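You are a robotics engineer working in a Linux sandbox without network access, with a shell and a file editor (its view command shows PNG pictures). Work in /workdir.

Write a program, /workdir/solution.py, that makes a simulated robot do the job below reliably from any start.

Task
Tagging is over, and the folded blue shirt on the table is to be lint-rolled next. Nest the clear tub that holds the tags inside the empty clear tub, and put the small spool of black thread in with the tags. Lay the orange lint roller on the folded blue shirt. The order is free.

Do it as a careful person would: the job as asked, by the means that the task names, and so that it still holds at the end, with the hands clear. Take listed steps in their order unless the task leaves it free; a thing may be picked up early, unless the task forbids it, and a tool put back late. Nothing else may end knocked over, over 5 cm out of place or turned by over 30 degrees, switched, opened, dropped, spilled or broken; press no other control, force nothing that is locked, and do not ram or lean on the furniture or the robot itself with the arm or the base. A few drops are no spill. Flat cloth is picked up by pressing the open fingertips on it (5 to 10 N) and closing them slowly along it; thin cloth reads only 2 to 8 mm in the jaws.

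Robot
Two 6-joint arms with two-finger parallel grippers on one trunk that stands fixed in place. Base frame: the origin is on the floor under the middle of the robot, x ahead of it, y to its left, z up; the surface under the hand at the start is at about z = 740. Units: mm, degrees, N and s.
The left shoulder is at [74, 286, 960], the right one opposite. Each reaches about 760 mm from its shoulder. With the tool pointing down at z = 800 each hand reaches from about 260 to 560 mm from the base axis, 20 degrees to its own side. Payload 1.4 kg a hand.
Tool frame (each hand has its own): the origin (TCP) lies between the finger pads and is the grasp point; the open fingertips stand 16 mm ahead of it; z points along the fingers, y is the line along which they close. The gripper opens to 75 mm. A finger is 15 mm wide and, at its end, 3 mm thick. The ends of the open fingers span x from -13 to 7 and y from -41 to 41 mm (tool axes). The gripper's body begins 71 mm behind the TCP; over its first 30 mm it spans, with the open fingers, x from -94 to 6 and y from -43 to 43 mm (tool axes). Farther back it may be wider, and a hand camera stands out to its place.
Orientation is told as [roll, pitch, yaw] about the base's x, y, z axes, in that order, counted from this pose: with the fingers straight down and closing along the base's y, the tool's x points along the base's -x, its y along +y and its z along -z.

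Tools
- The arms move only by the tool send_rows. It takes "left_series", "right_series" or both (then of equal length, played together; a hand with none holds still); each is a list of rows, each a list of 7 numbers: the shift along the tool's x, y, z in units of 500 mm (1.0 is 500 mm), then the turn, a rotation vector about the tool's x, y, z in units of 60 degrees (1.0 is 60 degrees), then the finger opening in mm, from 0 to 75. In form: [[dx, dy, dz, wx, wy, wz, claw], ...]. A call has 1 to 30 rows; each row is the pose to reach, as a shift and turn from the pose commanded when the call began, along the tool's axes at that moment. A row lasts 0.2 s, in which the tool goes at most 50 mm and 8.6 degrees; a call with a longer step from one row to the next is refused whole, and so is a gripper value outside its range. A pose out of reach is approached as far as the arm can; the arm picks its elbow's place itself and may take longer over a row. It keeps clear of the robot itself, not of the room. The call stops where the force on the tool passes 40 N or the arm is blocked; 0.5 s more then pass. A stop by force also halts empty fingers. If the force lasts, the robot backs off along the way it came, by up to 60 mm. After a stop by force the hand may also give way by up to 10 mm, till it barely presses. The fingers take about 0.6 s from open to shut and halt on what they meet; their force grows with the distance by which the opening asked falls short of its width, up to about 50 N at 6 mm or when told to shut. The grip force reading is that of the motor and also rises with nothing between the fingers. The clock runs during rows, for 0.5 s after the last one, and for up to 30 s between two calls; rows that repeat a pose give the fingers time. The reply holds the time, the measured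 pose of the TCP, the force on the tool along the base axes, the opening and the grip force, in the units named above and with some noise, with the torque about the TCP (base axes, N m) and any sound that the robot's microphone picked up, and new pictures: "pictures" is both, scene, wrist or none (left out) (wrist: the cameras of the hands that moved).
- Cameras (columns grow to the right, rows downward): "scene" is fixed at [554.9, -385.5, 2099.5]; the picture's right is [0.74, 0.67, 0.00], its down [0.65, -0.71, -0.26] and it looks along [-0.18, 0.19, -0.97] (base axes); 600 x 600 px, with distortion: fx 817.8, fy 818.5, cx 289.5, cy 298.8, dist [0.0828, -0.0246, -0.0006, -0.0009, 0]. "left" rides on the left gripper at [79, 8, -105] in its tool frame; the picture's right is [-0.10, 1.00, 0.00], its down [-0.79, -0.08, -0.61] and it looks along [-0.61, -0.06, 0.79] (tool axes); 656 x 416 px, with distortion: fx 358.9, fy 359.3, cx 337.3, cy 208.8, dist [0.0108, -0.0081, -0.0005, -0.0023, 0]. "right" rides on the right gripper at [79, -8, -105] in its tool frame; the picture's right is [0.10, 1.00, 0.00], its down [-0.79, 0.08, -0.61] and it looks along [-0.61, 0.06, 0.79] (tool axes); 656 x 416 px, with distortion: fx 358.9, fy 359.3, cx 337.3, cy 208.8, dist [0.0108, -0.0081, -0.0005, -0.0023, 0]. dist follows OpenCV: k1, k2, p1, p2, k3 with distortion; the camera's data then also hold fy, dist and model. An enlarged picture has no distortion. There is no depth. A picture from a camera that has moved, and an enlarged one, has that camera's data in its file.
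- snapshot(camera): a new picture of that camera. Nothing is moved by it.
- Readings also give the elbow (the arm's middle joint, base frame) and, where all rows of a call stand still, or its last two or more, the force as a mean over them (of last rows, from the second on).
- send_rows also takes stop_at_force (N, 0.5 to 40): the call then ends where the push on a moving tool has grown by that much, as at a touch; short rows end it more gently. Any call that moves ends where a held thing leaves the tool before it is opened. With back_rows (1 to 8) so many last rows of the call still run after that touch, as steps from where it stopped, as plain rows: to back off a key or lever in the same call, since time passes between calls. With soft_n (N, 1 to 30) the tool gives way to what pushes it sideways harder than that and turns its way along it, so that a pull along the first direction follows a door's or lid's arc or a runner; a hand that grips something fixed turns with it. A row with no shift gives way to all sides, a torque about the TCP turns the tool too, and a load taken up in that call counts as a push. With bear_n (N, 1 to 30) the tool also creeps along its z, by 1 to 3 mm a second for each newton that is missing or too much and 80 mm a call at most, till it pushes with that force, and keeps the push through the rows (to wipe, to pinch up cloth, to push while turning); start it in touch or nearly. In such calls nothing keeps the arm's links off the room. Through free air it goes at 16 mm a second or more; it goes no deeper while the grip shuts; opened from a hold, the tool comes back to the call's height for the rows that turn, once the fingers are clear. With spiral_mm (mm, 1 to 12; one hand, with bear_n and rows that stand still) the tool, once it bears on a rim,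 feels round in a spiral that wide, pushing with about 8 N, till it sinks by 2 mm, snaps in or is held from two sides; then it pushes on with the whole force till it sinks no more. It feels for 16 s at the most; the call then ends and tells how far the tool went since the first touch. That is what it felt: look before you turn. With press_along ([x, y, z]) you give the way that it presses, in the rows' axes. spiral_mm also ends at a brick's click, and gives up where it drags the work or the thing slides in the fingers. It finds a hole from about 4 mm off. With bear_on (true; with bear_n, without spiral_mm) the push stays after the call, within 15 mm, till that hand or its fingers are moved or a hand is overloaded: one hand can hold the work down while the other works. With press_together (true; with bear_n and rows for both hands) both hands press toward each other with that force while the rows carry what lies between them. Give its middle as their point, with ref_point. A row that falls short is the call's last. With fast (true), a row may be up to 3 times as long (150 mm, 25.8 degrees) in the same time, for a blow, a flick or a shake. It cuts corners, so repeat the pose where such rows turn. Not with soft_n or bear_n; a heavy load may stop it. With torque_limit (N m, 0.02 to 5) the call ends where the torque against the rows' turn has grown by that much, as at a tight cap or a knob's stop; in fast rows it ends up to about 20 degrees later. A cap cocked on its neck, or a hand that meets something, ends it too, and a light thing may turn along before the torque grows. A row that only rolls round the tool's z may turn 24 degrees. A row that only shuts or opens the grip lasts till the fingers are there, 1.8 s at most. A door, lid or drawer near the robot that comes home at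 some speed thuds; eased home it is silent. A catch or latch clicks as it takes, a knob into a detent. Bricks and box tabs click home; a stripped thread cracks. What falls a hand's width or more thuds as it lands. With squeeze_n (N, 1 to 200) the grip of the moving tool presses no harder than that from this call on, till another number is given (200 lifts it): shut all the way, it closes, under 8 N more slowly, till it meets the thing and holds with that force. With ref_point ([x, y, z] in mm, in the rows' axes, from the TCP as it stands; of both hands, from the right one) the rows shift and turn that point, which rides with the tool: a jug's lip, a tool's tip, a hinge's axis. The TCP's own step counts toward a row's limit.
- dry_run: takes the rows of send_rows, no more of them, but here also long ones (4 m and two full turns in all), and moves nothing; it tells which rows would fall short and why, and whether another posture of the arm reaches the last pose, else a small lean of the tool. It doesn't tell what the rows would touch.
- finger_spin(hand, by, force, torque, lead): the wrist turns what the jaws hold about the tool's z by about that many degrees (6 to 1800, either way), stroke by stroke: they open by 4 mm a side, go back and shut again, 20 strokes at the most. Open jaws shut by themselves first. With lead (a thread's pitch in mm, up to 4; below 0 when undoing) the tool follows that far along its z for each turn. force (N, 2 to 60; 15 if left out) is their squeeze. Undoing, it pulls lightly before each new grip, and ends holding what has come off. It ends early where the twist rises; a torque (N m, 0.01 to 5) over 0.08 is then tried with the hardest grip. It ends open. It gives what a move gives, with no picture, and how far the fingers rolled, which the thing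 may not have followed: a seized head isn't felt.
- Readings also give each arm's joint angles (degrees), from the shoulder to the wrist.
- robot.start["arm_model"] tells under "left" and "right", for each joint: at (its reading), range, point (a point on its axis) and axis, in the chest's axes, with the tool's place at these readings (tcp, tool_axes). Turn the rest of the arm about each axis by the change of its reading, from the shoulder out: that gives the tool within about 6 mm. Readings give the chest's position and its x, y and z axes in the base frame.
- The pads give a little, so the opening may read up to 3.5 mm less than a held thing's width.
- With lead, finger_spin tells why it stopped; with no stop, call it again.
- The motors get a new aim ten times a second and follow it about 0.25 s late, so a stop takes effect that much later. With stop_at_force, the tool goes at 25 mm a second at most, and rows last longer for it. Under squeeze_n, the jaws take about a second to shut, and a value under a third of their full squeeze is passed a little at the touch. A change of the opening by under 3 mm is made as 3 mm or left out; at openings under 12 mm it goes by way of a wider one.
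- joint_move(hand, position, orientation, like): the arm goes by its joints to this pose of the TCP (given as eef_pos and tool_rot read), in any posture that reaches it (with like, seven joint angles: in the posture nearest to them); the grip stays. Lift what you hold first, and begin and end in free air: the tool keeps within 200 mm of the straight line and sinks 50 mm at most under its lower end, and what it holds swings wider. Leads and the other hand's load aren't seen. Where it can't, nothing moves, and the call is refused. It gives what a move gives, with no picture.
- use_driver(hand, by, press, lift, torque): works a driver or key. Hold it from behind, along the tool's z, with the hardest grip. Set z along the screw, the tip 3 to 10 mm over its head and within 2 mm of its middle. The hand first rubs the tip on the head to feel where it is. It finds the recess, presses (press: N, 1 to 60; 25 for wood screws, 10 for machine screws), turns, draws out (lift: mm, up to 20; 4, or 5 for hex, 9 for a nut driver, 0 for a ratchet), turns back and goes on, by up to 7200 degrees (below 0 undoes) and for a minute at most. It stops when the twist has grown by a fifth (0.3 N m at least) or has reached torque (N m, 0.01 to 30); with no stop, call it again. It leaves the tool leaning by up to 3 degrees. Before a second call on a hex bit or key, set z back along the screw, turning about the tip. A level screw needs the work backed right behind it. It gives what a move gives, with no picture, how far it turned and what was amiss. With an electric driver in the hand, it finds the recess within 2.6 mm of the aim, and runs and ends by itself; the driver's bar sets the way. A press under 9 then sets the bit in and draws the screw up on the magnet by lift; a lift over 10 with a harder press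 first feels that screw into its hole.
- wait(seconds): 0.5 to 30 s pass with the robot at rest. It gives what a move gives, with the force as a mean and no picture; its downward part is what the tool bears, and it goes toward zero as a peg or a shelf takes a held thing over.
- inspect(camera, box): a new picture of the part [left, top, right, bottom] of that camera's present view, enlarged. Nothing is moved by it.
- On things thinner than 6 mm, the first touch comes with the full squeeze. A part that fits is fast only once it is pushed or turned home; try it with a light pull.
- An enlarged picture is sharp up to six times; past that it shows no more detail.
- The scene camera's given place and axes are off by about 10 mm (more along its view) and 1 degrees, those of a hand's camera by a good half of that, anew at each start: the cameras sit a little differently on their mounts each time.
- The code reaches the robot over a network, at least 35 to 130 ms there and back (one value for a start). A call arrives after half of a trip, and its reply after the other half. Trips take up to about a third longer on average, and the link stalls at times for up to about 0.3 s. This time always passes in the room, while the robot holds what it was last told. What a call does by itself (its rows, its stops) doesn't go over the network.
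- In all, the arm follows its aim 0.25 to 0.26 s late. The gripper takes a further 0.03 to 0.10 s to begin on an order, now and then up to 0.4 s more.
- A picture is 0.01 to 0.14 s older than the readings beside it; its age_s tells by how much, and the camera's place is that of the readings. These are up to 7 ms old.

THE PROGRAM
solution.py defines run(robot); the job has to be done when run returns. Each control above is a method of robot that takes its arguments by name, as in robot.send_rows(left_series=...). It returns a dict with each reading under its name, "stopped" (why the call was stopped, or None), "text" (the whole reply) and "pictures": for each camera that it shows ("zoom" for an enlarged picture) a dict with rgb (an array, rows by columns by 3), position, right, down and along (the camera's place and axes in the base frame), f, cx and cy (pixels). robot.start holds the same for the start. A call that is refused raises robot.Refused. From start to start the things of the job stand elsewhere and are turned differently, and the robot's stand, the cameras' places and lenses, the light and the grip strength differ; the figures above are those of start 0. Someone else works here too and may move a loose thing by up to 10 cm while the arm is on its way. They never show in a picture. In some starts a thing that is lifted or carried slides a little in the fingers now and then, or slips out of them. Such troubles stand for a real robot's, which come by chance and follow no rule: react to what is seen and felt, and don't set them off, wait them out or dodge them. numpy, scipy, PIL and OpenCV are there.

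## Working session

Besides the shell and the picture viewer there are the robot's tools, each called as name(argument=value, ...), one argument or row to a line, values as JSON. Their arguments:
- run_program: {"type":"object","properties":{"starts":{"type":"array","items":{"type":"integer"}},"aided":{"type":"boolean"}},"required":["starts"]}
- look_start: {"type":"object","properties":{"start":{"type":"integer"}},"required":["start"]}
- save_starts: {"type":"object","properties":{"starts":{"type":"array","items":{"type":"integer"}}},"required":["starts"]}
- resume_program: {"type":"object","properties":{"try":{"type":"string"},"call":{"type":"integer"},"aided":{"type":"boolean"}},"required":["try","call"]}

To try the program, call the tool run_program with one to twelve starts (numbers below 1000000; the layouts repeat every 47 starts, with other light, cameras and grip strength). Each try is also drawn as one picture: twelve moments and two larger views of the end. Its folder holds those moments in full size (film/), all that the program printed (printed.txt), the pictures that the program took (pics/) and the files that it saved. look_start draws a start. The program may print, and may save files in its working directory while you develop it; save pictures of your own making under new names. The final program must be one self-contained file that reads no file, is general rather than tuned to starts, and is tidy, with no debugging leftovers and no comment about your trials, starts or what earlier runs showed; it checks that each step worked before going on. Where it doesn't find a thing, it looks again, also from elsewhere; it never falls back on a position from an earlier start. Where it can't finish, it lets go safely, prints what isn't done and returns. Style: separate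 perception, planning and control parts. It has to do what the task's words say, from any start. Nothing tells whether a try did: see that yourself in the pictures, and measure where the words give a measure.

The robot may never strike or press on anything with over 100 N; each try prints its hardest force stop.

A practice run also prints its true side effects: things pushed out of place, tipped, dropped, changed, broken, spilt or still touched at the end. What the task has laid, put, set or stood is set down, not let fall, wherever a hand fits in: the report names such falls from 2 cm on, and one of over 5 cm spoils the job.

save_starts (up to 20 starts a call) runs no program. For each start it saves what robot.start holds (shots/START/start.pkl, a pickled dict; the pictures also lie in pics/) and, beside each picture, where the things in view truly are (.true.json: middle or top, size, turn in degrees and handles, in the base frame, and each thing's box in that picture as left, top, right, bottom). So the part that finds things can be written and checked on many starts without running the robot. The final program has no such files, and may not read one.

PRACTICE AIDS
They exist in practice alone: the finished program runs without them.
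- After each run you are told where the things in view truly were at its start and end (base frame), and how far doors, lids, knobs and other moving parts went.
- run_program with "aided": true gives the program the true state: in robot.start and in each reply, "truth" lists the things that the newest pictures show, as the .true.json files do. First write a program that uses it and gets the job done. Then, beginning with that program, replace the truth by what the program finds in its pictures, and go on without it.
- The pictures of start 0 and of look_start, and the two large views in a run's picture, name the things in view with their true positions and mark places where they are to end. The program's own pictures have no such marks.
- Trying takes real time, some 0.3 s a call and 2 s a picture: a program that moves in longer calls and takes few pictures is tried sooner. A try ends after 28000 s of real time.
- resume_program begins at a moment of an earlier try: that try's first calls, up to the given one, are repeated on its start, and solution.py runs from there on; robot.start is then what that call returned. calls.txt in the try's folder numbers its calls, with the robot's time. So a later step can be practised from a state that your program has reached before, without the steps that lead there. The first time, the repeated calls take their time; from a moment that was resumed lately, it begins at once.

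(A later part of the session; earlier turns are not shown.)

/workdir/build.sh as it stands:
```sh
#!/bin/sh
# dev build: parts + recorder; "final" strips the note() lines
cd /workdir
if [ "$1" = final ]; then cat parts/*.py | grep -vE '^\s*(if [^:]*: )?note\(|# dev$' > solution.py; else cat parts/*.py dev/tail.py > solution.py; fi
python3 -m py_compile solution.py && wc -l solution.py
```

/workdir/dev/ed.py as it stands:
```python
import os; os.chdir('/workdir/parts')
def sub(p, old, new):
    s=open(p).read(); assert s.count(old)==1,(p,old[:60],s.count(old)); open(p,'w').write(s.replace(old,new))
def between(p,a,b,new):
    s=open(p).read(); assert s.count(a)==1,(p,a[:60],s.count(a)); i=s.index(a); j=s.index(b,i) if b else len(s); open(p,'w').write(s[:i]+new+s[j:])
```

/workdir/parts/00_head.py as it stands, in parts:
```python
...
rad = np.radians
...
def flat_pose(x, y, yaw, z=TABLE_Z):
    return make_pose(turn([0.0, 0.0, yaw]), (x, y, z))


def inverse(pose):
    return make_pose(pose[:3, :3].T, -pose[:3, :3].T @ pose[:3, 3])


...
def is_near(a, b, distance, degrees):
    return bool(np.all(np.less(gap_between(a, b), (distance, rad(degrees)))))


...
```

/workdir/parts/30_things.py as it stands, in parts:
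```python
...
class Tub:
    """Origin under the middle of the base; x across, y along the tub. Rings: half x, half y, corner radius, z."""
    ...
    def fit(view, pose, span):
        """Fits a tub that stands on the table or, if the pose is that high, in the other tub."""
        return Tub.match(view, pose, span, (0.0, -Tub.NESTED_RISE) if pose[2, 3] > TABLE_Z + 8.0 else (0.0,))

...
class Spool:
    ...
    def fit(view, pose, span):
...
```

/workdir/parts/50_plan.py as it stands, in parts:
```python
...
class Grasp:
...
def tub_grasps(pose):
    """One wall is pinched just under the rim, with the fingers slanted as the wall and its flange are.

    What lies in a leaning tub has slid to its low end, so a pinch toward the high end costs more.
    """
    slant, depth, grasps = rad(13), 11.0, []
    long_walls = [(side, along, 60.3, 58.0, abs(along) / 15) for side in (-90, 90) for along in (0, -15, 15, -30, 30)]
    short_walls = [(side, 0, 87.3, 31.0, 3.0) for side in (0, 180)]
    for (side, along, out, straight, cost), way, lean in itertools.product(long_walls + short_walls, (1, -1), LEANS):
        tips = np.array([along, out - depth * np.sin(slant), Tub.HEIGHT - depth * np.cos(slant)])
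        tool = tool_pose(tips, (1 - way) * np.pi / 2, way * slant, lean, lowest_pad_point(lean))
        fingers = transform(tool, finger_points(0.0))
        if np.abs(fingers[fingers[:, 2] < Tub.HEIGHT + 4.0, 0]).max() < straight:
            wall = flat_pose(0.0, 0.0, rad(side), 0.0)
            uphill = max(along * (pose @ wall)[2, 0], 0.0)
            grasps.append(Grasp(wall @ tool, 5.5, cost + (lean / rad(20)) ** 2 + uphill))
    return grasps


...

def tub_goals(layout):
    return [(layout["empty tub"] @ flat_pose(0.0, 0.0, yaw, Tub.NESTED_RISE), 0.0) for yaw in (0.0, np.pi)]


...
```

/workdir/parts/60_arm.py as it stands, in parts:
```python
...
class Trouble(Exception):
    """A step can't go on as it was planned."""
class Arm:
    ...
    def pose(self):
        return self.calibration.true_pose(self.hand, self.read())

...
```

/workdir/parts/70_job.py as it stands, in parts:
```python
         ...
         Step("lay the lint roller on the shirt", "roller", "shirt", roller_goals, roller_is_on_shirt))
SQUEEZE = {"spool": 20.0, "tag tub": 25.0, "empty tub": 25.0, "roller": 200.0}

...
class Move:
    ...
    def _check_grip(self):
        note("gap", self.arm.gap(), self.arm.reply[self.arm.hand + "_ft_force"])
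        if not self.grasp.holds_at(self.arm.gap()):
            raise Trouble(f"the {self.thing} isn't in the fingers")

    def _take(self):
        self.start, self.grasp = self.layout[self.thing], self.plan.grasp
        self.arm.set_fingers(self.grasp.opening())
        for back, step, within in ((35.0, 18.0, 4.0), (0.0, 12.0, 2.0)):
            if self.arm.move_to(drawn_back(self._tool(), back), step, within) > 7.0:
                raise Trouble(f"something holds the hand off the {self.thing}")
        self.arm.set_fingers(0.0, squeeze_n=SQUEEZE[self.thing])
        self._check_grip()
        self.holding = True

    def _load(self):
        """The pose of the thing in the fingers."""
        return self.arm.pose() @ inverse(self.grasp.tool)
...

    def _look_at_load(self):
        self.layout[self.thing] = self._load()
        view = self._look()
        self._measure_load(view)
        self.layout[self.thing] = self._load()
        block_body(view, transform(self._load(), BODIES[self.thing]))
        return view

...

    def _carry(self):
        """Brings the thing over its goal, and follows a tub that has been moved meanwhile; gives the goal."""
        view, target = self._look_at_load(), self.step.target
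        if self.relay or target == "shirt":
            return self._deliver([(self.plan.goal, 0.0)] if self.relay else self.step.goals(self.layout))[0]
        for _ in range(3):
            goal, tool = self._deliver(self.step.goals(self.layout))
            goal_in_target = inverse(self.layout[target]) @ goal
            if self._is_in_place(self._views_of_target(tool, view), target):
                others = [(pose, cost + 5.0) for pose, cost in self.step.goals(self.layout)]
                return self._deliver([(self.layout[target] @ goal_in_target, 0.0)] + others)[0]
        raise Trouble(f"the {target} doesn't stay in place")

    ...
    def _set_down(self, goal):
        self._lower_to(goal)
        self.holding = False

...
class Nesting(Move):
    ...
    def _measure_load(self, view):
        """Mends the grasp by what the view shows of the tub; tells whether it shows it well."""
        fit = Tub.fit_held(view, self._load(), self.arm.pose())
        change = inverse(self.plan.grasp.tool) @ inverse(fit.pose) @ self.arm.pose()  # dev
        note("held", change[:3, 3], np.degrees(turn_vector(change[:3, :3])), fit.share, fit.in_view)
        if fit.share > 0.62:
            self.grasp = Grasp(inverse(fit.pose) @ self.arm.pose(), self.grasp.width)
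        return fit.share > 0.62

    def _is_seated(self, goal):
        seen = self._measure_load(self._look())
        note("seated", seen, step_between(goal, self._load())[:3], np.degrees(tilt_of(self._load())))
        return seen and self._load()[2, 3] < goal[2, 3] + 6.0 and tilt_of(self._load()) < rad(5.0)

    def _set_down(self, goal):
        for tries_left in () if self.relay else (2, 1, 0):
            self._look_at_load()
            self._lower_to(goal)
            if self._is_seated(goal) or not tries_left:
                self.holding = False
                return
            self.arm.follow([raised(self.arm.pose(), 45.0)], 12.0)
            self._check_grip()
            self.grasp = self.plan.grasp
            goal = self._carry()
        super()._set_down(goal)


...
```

View /workdir/view/a.png

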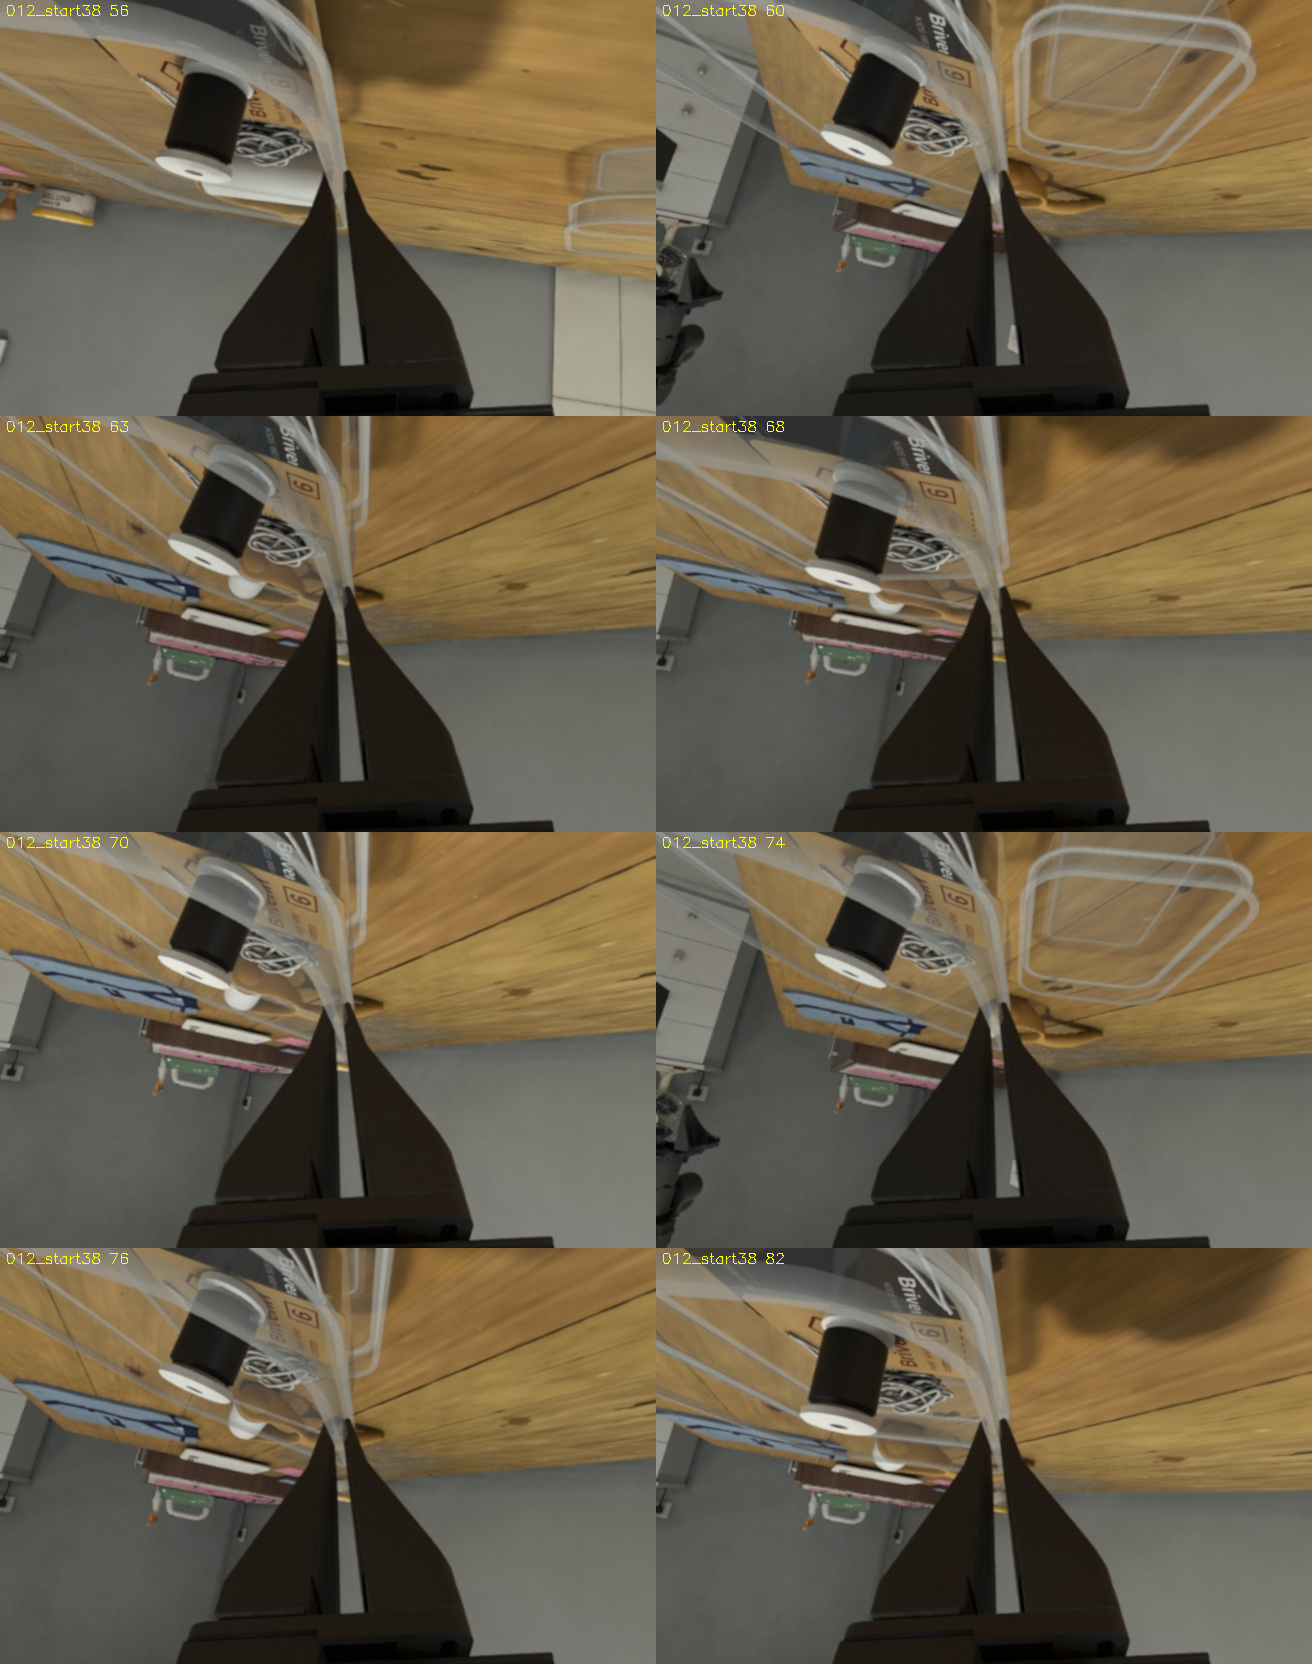

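```bash
cd /workdir/dev; python3 - <<'E'
from ed import *
sub('50_plan.py','''    """One wall is pinched just under the rim, with the fingers slanted as the wall and its flange are.
''','''    """One wall is pinched across its flange and its ledge, which keeps the tub from swinging in the fingers.
''')
sub('50_plan.py','rad(13), 11.0, []','rad(13), 19.0, []')
sub('50_plan.py','''def tub_goals(layout):
    return [(layout["empty tub"] @ flat_pose(0.0, 0.0, yaw, Tub.NESTED_RISE), 0.0) for yaw in (0.0, np.pi)]''','''def tub_goals(layout):
    """Just above the seat, where the outer fingertip comes to the lower tub's rim."""
    return [(layout["empty tub"] @ flat_pose(0.0, 0.0, yaw, Tub.NESTED_RISE + 4.5), 0.0) for yaw in (0.0, np.pi)]''')
sub('70_job.py','"tag tub": 25.0, "empty tub": 25.0','"tag tub": 35.0, "empty tub": 35.0')
between('70_job.py','''        if fit.share > 0.62:''','''    def _is_seated''','''        if fit.share > 0.36:
            self.grasp = Grasp(inverse(fit.pose) @ self.arm.pose(), self.grasp.width)
        return fit.share > 0.36

    def _check_lift(self):
        """A tub that has swung far in the fingers at once is put back before it falls."""
        if not is_near(self.grasp.tool, self.plan.grasp.tool, 20.0, 18.0):
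            self.grasp = self.plan.grasp
            super()._set_down(self.start)
            raise Trouble(f"the {self.thing} hangs badly in the fingers")

''')
sub('70_job.py','goal[2, 3] + 6.0 and tilt_of','goal[2, 3] + 4.5 and tilt_of')
sub('70_job.py','''    def _carry(self):
        """Brings the thing over its goal, and follows a tub that has been moved meanwhile; gives the goal."""
        view, target = self._look_at_load(), self.step.target
''','''    def _carry(self, view):
        """Brings the load, which the view shows, over its goal, following a tub that has been moved; gives the goal."""
        target = self.step.target
''')
sub('70_job.py','''        self._check_grip()
        self._set_down(self._carry())
''','''        self._check_grip()
        view = self._look_at_load()
        self._check_lift()
        self._set_down(self._carry(view))
''')
sub('70_job.py','goal = self._carry()','goal = self._carry(self._look_at_load())')
sub('70_job.py','''    def _look_at_load(self):''','''    def _check_lift(self):
        """For a small thing the opening tells all."""

    def _look_at_load(self):''')
E
cd ..; ./build.sh; cd dev;  time python3 t15.py 2>&1 | tail -50; cat t36.py
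```

```text
2385 solution.py
 1 | spo r c 0.2 w28 tilt  8 m 30 19 z  77 | tag l c 7.0 w 6 tilt 34 m 71 30 z  76 | rol r c 2.3 w26 tilt 24 m 38 73 z  32 1.2s
 2 | spo l c 0.0 w28 tilt  0 m 54 48 z  77 | tag l c 0.0 w 6 tilt 13 m 55 44 z  77 | rol l c 3.9 w26 tilt 37 m 53 24 z  32 1.3s
slide ('left', np.float64(4.794109453930005), array([32., 28.,  0.]), np.float64(25.0), np.float64(12.477981278628494), array([228.5, 488.3, 788.1]))
 3 | spo l c 0.0 w28 tilt  0 m 33 54 z  77 | tag l c 0.0 w 6 tilt 13 m 32 24 z  76 | rol l c 3.8 w26 tilt 37 m 39 21 z  32 3.1s
 4 | spo r c 3.2 w28 tilt  8 m  4 22 z  78 | tag l c 0.2 w 6 tilt 13 m 56 47 z  77 | rol r c 7.0 w 5 tilt 24 m 31 36 z  32 0.6s
 7 | spo r c 0.0 w28 tilt  0 m 48 40 z  77 | tag r c 0.6 w 6 tilt 15 m 44 14 z  77 | rol r c 8.2 w 5 tilt 40 m 42 41 z  32 0.8s
 9 | spo r c 0.0 w28 tilt  0 m 56 39 z  77 | tag l c 4.3 w 6 tilt 42 m 60 34 z  77 | rol r c 1.8 w26 tilt 12 m 54 57 z  32 1.0s
10 | spo r c 0.0 w28 tilt  0 m 54 31 z  77 | tag l c 1.1 w 6 tilt 15 m 40 56 z  76 | rol NONE [612. -28.] 25 0.9s
12 | spo r c 0.0 w28 tilt  0 m 48 55 z  77 | tag r c 0.4 w 6 tilt 13 m 45 34 z  76 | rol r c 3.5 w26 tilt 33 m 21 57 z  32 0.9s
14 | spo r c 0.0 w28 tilt  0 m 32 36 z  77 | tag l c 7.8 w 6 tilt 42 m 73 38 z  76 | rol r c 4.9 w26 tilt 44 m 13 48 z  32 0.7s
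16 | spo r c 0.0 w28 tilt  0 m 56 38 z  77 | tag l c 3.5 w 6 tilt 15 m  5 26 z  76 | rol r c 4.9 w26 tilt 45 m 22 52 z  32 0.8s
26 | spo r c 0.0 w28 tilt  0 m 55 32 z  77 | tag l c 0.7 w 6 tilt 15 m 42 21 z  76 | rol r c 8.1 w 5 tilt 40 m 27 35 z  32 0.9s
31 | spo l c 0.0 w28 tilt  0 m 45 53 z  77 | tag l c 0.0 w 6 tilt 13 m 50 51 z  77 | rol l c 5.3 w26 tilt 47 m 58 17 z  32 1.2s
37 | spo r c 0.0 w28 tilt  0 m 49 44 z  77 | tag l c 0.3 w 6 tilt 13 m 53 31 z  77 | rol r c 7.1 w 5 tilt 24 m 22 36 z  32 0.9s
38 | spo r c 0.0 w28 tilt  0 m 54 35 z  77 | tag l c 4.3 w 6 tilt 42 m 63 37 z  76 | rol r c 8.0 w 5 tilt 40 m 27 55 z  32 0.7s
from rec import *
import sys
for name in sys.argv[1:]:
    st,calls,LOG=rec(name); E=[e for e in LOG if e['kind']=='layout']; v=view_of(E[-1]); t=time.time(); print(name); Platform.search(view_of(E[0]))
    L=find_things(v,WORK_AREA,THINGS,{k:p for k,p in E[-2]['layout'].items() if k!='shirt'}); print([S.is_done(L) for S in STEPS],'%.1fs'%(time.time()-t))
real	0m45.213s
user	0m45.002s
sys	0m0.277s
```

```bash
cd /workdir; wc -l parts/*.py; cat build.sh; ls runs
```

```text
   134 parts/00_head.py
   150 parts/10_camera.py
   176 parts/20_map.py
   142 parts/25_fit.py
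    73 parts/28_hand.py
   437 parts/30_things.py
   163 parts/35_layout.py
   158 parts/40_kin.py
   341 parts/50_plan.py
   136 parts/60_arm.py
   443 parts/70_job.py
  2353 total
#!/bin/sh
# dev build: parts + recorder; "final" strips the note() lines
cd /workdir
if [ "$1" = final ]; then cat parts/*.py | grep -vE '^\s*(if [^:]*: )?note\(|# dev$' > solution.py; else cat parts/*.py dev/tail.py > solution.py; fi
python3 -m py_compile solution.py && wc -l solution.py
003_start0
004_start0
004_start12
004_start3
004_start7
004_start9
005_start0
006_start0
007_start0
008_start0
008_start7
009_start1
009_start2
009_start3
009_start4
010_start1
010_start2
010_start3
011_start1
011_start10
011_start14
011_start3
012_start12
012_start16
012_start26
012_start31
012_start38
012_start5
012_start6
012_start9
```

```bash
cd /workdir; cat parts/00_head.py parts/10_camera.py parts/20_map.py
```

```text
"""Nest the tag tub in the empty tub, put the spool in with the tags, lay the lint roller on the shirt.

Units are mm, radians and N unless a name says otherwise. Poses are 4 x 4 matrices.
"""
import copy
import itertools
from dataclasses import dataclass

import cv2
import numpy as np
from scipy.ndimage import maximum_filter1d
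from scipy.optimize import differential_evolution
from scipy.spatial.transform import Rotation

TABLE_Z = 740.0
HANDS = ("left", "right")
THINGS = ("tag tub", "empty tub", "spool", "roller", "shirt")
UP = np.array([0.0, 0.0, 1.0])
FINGERS_DOWN = np.diag([-1.0, 1.0, -1.0])
rad = np.radians


# ======================================================================================
# Geometry
# ======================================================================================

def make_pose(rotation=np.eye(3), position=(0.0, 0.0, 0.0)):
    pose = np.eye(4)
    pose[:3, :3] = rotation
    pose[:3, 3] = position
    return pose


def turn(vector):
    return Rotation.from_rotvec(vector).as_matrix()


def turn_vector(rotation):
    return Rotation.from_matrix(rotation).as_rotvec()


def flat_pose(x, y, yaw, z=TABLE_Z):
    return make_pose(turn([0.0, 0.0, yaw]), (x, y, z))


def inverse(pose):
    return make_pose(pose[:3, :3].T, -pose[:3, :3].T @ pose[:3, 3])


def transform(pose, points):
    return np.asarray(points, float) @ pose[:3, :3].T + pose[:3, 3]


def placed(poses, points):
    """The points as carried by each of the poses."""
    poses = np.asarray(poses)
    return points @ poses[:, :3, :3].transpose(0, 2, 1) + poses[:, None, :3, 3]


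def shifted(pose, shift):
    return make_pose(pose[:3, :3], pose[:3, 3] + shift)


def raised(pose, height):
    return shifted(pose, height * UP)


def drawn_back(poses, distance):
    return poses @ make_pose(position=(0.0, 0.0, -distance))


def stepped(poses, steps):
    """Each pose after a shift and a turn about its own origin, both in base axes."""
    moved = np.array(poses, float)
    moved[..., :3, :3] = turn(steps[..., 3:]) @ moved[..., :3, :3]
    moved[..., :3, 3] += steps[..., :3]
    return moved


def step_between(start, end):
    return np.concatenate([end[:3, 3] - start[:3, 3], turn_vector(end[:3, :3] @ start[:3, :3].T)])


def angles_to(poses, pose):
    return np.arccos(np.clip((np.sum(poses[:, :3, :3] * pose[:3, :3], axis=(1, 2)) - 1) / 2, -1.0, 1.0))


def yaw_of(pose):
    return np.arctan2(pose[1, 0], pose[0, 0])


def tilt_of(pose):
    return np.arccos(np.clip(pose[2, 2], -1.0, 1.0))


def levelled(pose, z=TABLE_Z):
    return flat_pose(pose[0, 3], pose[1, 3], yaw_of(pose), z)


def gap_between(a, b):
    """Distance and angle from one pose to another."""
    return (np.linalg.norm(a[:3, 3] - b[:3, 3]),
            np.linalg.norm(turn_vector(a[:3, :3].T @ b[:3, :3])))


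def is_near(a, b, distance, degrees):
    return bool(np.all(np.less(gap_between(a, b), (distance, rad(degrees)))))


def blend(a, b, share):
    rotation = a[:3, :3] @ turn(share * turn_vector(a[:3, :3].T @ b[:3, :3]))
    return make_pose(rotation, a[:3, 3] + share * (b[:3, 3] - a[:3, 3]))


def legs(start, end, longest, widest):
    """Poses after `start` up to `end`, in even steps of at most that length and turn."""
    distance, angle = gap_between(start, end)
    count = int(np.ceil(max(distance / longest, angle / widest, 1e-3)))
    return [blend(start, end, (k + 1) / count) for k in range(count)]


def unit(vectors):
    vectors = np.asarray(vectors, float)
    return vectors / np.maximum(np.linalg.norm(vectors, axis=-1, keepdims=True), 1e-9)


def wrap(angle, period=2 * np.pi):
    return (angle + period / 2) % period - period / 2


def read_tool_pose(reply, hand):
    rotation = Rotation.from_euler("xyz", reply[hand + "_tool_rot"], degrees=True).as_matrix()
    return make_pose(rotation @ FINGERS_DOWN, reply[hand + "_eef_pos"])


# ======================================================================================
# Perception: pictures
# ======================================================================================

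class View:
    """A picture with the lens and the pose of the camera that took it."""

    def __init__(self, picture):
        self.rgb = np.asarray(picture["rgb"])
        self.height, self.width = self.rgb.shape[:2]
        self.focal = np.array([picture["f"], picture.get("fy", picture["f"])], float)
        self.centre = np.array([picture["cx"], picture["cy"]], float)
        self.dist = np.array(picture.get("dist", np.zeros(5)), float)
        axes = np.array([picture["right"], picture["down"], picture["along"]], float).T
        self.read_pose = make_pose(Rotation.from_matrix(axes).as_matrix(), picture["position"])
        self.pose, self.located = self.read_pose, False
        self.blocked = np.zeros((self.height, self.width), np.uint8)
        self.log_rgb = np.log(self.rgb.astype(np.float32) + 8.0)

    def pixels(self, local):
        """Pixels of points given in the camera's own axes."""
        depth = np.maximum(local[..., 2], 1e-3)
        x, y = np.clip(local[..., 0] / depth, -1.6, 1.6), np.clip(local[..., 1] / depth, -1.6, 1.6)
        k1, k2, p1, p2, k3 = self.dist
        r2 = np.minimum(x * x + y * y, 1.6)
        gain = 1 + r2 * (k1 + r2 * (k2 + r2 * k3))
        u = x * gain + 2 * p1 * x * y + p2 * (r2 + 2 * x * x)
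        v = y * gain + 2 * p2 * x * y + p1 * (r2 + 2 * y * y)
        return np.stack([u, v], axis=-1) * self.focal + self.centre

    def project(self, points, pose=None):
        return self.pixels(transform(inverse(self.pose if pose is None else pose), points))

    def rays(self, pixels):
        """Directions, in the camera's own axes, that these pixels look along."""
        pixels = np.asarray(pixels, float)
        flat = (pixels - self.centre) / self.focal
        for _ in range(6):
            local = np.concatenate([flat, np.ones_like(flat[..., :1])], axis=-1)
            flat = flat + (pixels - self.pixels(local)) / self.focal
        return np.concatenate([flat, np.ones_like(flat[..., :1])], axis=-1)

    def on_level(self, pixels, z):
        rays = self.rays(pixels) @ self.pose[:3, :3].T
        return self.pose[:3, 3] + rays * ((z - self.pose[2, 3]) / np.minimum(rays[..., 2:], -1e-3))

    def pixels_per_mm(self, points):
        return self.focal[0] / np.maximum(transform(inverse(self.pose), points)[..., 2], 1.0)

    def sees(self, pixels, border=2):
        u, v = pixels[..., 0], pixels[..., 1]
        inside = (u > border) & (v > border) & (u < self.width - 1 - border) & (v < self.height - 1 - border)
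        return inside & (sample(self.blocked, pixels) == 0)

    def in_frame(self, frame):
        """The same view, with its pose told in that frame."""
        view = copy.copy(self)
        view.pose = inverse(frame) @ self.pose
        return view

    def balanced(self, cast):
        self.log_rgb = self.log_rgb - np.asarray(cast, np.float32)
        return self

    def whiteness(self):
        """Blue over red: high on white and clear plastic, low on wood, and little changed by shade."""
        return self.log_rgb[..., 2] - self.log_rgb[..., 0]

    def lightness(self):
        return self.log_rgb[..., :2].mean(axis=2)

    def paleness(self):
        """The weakest colour channel: high only on white."""
        return self.log_rgb.min(axis=2)

    def redness(self):
        return np.ascontiguousarray(self.log_rgb[..., 0])

    def blueness(self):
        """Clear plastic raises this over any background but white."""
        return np.ascontiguousarray(self.log_rgb[..., 2])


def stitch(pictures):
    """One large view from enlarged parts of the same camera's picture."""
    parts = [View(picture) for picture in pictures]
    focal = np.mean([part.focal[0] for part in parts])
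    spans = np.array([part.rays([[0, 0], [part.width - 1, part.height - 1]])[:, :2] * focal for part in parts])
    low, high = np.floor(spans[:, 0].min(axis=0)), np.ceil(spans[:, 1].max(axis=0))
    size = tuple(int(value) for value in high - low + 1)
    total, weights = np.zeros(size[::-1] + (3,), np.float32), np.zeros(size[::-1], np.float32)
    for part in parts:
        scale = focal / part.focal[0]
        warp = np.hstack([scale * np.eye(2), (-scale * part.centre - low)[:, None]])
        inside = np.pad(np.ones((part.height - 4, part.width - 4), np.uint8), 2)
        weight = cv2.warpAffine(cv2.distanceTransform(inside, cv2.DIST_L1, 3), warp, size)
        total += weight[..., None] * cv2.warpAffine(part.rgb.astype(np.float32), warp, size, flags=cv2.INTER_CUBIC)
        weights += weight
    rgb = np.clip(total / np.maximum(weights, 1e-6)[..., None], 0, 255).astype(np.uint8)
    whole = View(dict(pictures[0], rgb=rgb, f=focal, cx=-low[0], cy=-low[1]))
    whole.blocked[weights < 0.5] = 1
    return whole


def sample(image, pixels):
    shape = pixels.shape[:-1]
    flat = np.asarray(pixels, np.float32).reshape(-1, 2)
    count = len(flat)
    flat = np.concatenate([flat, np.zeros((-count % 512 or 512, 2), np.float32)]).reshape(-1, 512, 2)
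    values = cv2.remap(image, flat, None, cv2.INTER_LINEAR, borderMode=cv2.BORDER_REPLICATE)
    return values.reshape((-1,) + image.shape[2:])[:count].reshape(shape + image.shape[2:])


def blur(image, sigma):
    return cv2.GaussianBlur(image, (0, 0), sigma) if sigma > 0.3 else image


def masked_blur(image, mask, sigma):
    weight = mask.astype(np.float32)
    return blur(image * weight, sigma) / np.maximum(blur(weight, sigma), 1e-3)


def disc(radius):
    size = 2 * int(round(radius)) + 1
    return cv2.getStructuringElement(cv2.MORPH_ELLIPSE, (size, size))


class Grid:
    """A level raster over the table: columns run along x, rows along y."""

    def __init__(self, low, high, step):
        self.low, self.step = np.asarray(low, float), step
        self.columns, self.rows = np.ceil((np.asarray(high) - self.low) / step).astype(int)

    def points(self, z):
        x, y = np.meshgrid(np.arange(self.columns), np.arange(self.rows))
        return np.stack([x * self.step + self.low[0], y * self.step + self.low[1], np.full(x.shape, z)], axis=-1)

    def cells(self, points):
        return (np.asarray(points)[..., :2] - self.low) / self.step

    def place(self, cells):
        return np.asarray(cells) * self.step + self.low

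    def render(self, view, image, z):
        """The image as seen from straight above on the level z, and where the view shows that level."""
        pixels = view.project(self.points(z))
        return sample(image, pixels), view.sees(pixels)


# ======================================================================================
# Perception: the table's grain as a map that tells where a hand camera truly is
# ======================================================================================

WOOD = np.array([5.15, 4.93, 4.47])     # the table's log colour under neutral light
WOOD_WHITENESS = -0.42                  # wood stays below this


def colour_cast(view):
    """What to take off a camera's log colours so that the table, the warmest large area in view, gets its own."""
    colours = blur(view.log_rgb, 1.0)[::3, ::3][view.blocked[::3, ::3] == 0]
    colours = colours[colours[:, 0] > 4.0]
    white = colours[:, 2] - colours[:, 0]
    usual = np.percentile(white, 15)
    for _ in range(5):
        usual = np.median(white[np.abs(white - usual) < 0.15])
    wood = colours[np.abs(white - usual) < 0.15]
    return np.median(wood[:, 0]) + np.median(wood - wood[:, :1], axis=0) - WOOD


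def wood_mask(view):
    colour = blur(view.log_rgb, 1.0)
    white, green = colour[..., 2] - colour[..., 0], colour[..., 1] - colour[..., 0]
    wood = ((white < WOOD_WHITENESS) & (green < -0.02) & (green > 0.85 * white)).astype(np.uint8)
    wood = cv2.morphologyEx(wood, cv2.MORPH_CLOSE, disc(2))
    return (cv2.morphologyEx(wood, cv2.MORPH_OPEN, disc(2)) > 0) & (view.blocked == 0)


def grain(lightness, mask, fine):
    """Detail of the size `fine` (in cells), freed of shade and brought to an even contrast."""
    detail = masked_blur(lightness, mask, fine) - masked_blur(lightness, mask, 3.5 * fine)
    contrast = np.sqrt(masked_blur(detail * detail, mask, 7 * fine) + 0.008 ** 2)
    return np.where(mask, detail / contrast, 0.0).astype(np.float32)


def table_flow(points, centre):
    """How points seen on the table shift with each of the six parts of a step of the camera."""
    rays = points - centre
    motion = np.zeros(points.shape[:-1] + (3, 6))
    motion[..., :3] = np.eye(3)
    for axis in range(3):
        motion[..., 3 + axis] = np.cross(np.eye(3)[axis], rays)
    return motion[..., :2, :] - (rays[..., :2] / rays[..., 2:])[..., None] * motion[..., 2:, :]


class TableMap:
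    """The bare table as the scene camera shows it, laid out flat."""

    LOW, HIGH = np.array([-150.0, -950.0]), np.array([1150.0, 1050.0])
    RANGE = 340.0

    def __init__(self, view):
        self.grid = Grid(self.LOW, self.HIGH, 1.0)
        scale = view.focal[0] / (view.pose[2, 3] - TABLE_Z)
        layers = np.dstack([blur(view.lightness(), 0.4 * scale), wood_mask(view).astype(np.float32)])
        layers, seen = self.grid.render(view, layers, TABLE_Z)
        self.lightness = np.ascontiguousarray(layers[..., 0])
        self.wood = seen & (layers[..., 1] > 0.99)

    def _window(self, low, high, step=1):
        low = np.clip(np.floor(low), self.LOW, self.HIGH - 20)
        high = np.clip(np.ceil(high), low + 20, self.HIGH)
        (x0, y0), (x1, y1) = (low - self.LOW).astype(int), (high - self.LOW).astype(int)
        return Grid(low, high, float(step)), np.s_[y0:y1:step, x0:x1:step]

    def _layer(self, low, high, step, fine):
        grid, window = self._window(low, high, step)
        full = np.s_[window[0].start:window[0].stop, window[1].start:window[1].stop]
        wood = self.wood[full]
        lightness = masked_blur(self.lightness[full], wood, 0.5 * (step - 1))[::step, ::step]
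        return grid, grain(lightness, wood[::step, ::step], fine), wood[::step, ::step]

    def _extent(self, view, usable):
        rows, columns = np.nonzero(usable[::8, ::8])
        points = view.on_level(8.0 * np.stack([columns, rows], axis=1), TABLE_Z)[:, :2]
        points = points[np.linalg.norm(points - view.pose[:2, 3], axis=1) < self.RANGE]
        return (points.min(axis=0), points.max(axis=0)) if len(points) > 100 else None

    def _seen_grain(self, view, usable, grid, fine):
        scale = view.focal[0] / (1.25 * (view.pose[2, 3] - TABLE_Z))
        layers = np.dstack([masked_blur(view.lightness(), usable, 0.45 * grid.step * scale),
                            usable.astype(np.float32)])
        layers, seen = grid.render(view, layers, TABLE_Z)
        near = np.linalg.norm(grid.points(0.0)[..., :2] - view.pose[:2, 3], axis=-1) < self.RANGE
        mask = seen & near & (layers[..., 1] > 0.99)
        return grain(layers[..., 0], mask, fine), mask

    def _coarse_steps(self, view, usable, extent, count=3):
        """The likeliest camera steps: those under which most patches of the picture agree with the map."""
        size, reach, step = 24, 58, 2
        pad = (reach + size) * step
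        grid, known, _ = self._layer(extent[0] - pad, extent[1] + pad, step, 0.7)
        seen, mask = self._seen_grain(view, usable, grid, 0.7)
        padded = np.pad(known, reach)
        centres, scores = [], []
        for row, column in itertools.product(range(0, grid.rows - size, 18), range(0, grid.columns - size, 18)):
            patch = np.s_[row:row + size, column:column + size]
            if mask[patch].mean() > 0.45:
                around = padded[row:row + size + 2 * reach, column:column + size + 2 * reach]
                scores.append(cv2.matchTemplate(around, seen[patch], cv2.TM_CCORR) / size ** 2)
                centres.append([*grid.place([column + size / 2, row + size / 2]), TABLE_Z])
        if len(centres) < 5:
            return []
        scores = [np.maximum(cv2.dilate(score, disc(1)), 0.0) ** 2 for score in scores]
        flow = table_flow(np.array(centres), view.pose[:3, 3]) / step
        common = flow.mean(axis=0)
        half, angles, found = 42, rad(np.arange(-8.0, 8.1, 2.0)), []
        for bend in itertools.product((-14.0, 0.0, 14.0), angles, angles, rad(np.arange(-9.0, 9.1, 1.5))):
            offsets = np.rint((flow - common)[:, :, 2:] @ bend).astype(int).clip(half - reach, reach - half)
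            total = sum(score[reach + dy - half:reach + dy + half + 1, reach + dx - half:reach + dx + half + 1]
                        for score, (dx, dy) in zip(scores, offsets))
            _, best, _, peak = cv2.minMaxLoc(total)
            found.append((best, np.array(peak) - half, np.array(bend)))
        steps, peaks = [], []
        for _, peak, bend in sorted(found, key=lambda item: -item[0]):
            if len(steps) < count and all(np.linalg.norm(peak - other) > 4 for other in peaks):
                peaks.append(peak)
                steps.append(np.concatenate([(peak - common[:, 2:] @ bend) * step, bend]))
        return steps

    def _align(self, view, usable, extent, stages):
        """Moves the view's pose till its grain lies on the map's; gives their agreement."""
        agreement = 0.0
        for step, fine, rounds in stages:
            grid, known, wood = self._layer(extent[0] - 40, extent[1] + 40, step, fine)
            slope = np.dstack(np.gradient(known, step)[::-1])
            inner = cv2.erode(wood.astype(np.uint8), disc(2)) > 0
            points = grid.points(TABLE_Z)
            for _ in range(rounds):
                seen, mask = self._seen_grain(view, usable, grid, fine)
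                both = inner & (cv2.erode(mask.astype(np.uint8), disc(2)) > 0)
                if both.sum() * step ** 2 < 5000:
                    return 0.0
                alike = masked_blur(seen * known, both, 10.0 / step)
                weight = np.clip(alike[both], 0.0, 1.0) + 0.1
                own_slope = np.dstack(np.gradient(seen, step)[::-1])[both]
                flow = table_flow(points[both], view.pose[:3, 3])
                ours, theirs = (np.einsum("ni,nij->nj", part, flow) for part in (own_slope, slope[both]))
                mean = (ours + theirs) / 2
                normal = (mean * weight[:, None]).T @ mean
                change = 1.4 * np.linalg.solve(normal + 1e-6 * np.diag(np.diag(normal)),
                                               (mean * weight[:, None]).T @ (seen - known)[both])
                view.pose = stepped(view.pose, change)
                agreement = float(np.corrcoef(seen[both], known[both])[0, 1])
                if np.abs(flow @ change).mean() < 0.04 * step:
                    break
        return agreement

    def locate(self, view, trusted, hidden=()):
        """Sets the true pose of a hand camera's view, from its present pose as a guess; tells if that worked."""
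        guess = view.pose
        covered = np.zeros_like(view.blocked)
        for body in hidden:
            fill_hull(view, covered, body)
        usable = wood_mask(view) & (cv2.dilate(covered, disc(5)) == 0)
        extent = self._extent(view, usable)
        if extent is None:
            return False
        rough, exact = [(3, 1.0, 6), (2, 0.8, 8)], [(1, 1.0, 6)]
        tries = [(self._align(view, usable, extent, rough), view.pose)] if trusted else []
        if not tries or tries[0][0] < 0.55:
            view.pose = guess
            for step in self._coarse_steps(view, usable, extent):
                view.pose = stepped(guess, step)
                tries.append((self._align(view, usable, extent, rough), view.pose))
                if tries[-1][0] > 0.55:
                    break
        agreement, view.pose = max(tries, key=lambda item: item[0], default=(0.0, guess))
        self._align(view, usable, extent, exact)
        view.agreement = agreement  # dev
        view.located = agreement > 0.6 or (agreement > 0.4 and trusted and is_near(view.pose, guess, 8.0, 1.5))
        if not view.located:
            view.pose = guess
        return view.located
```

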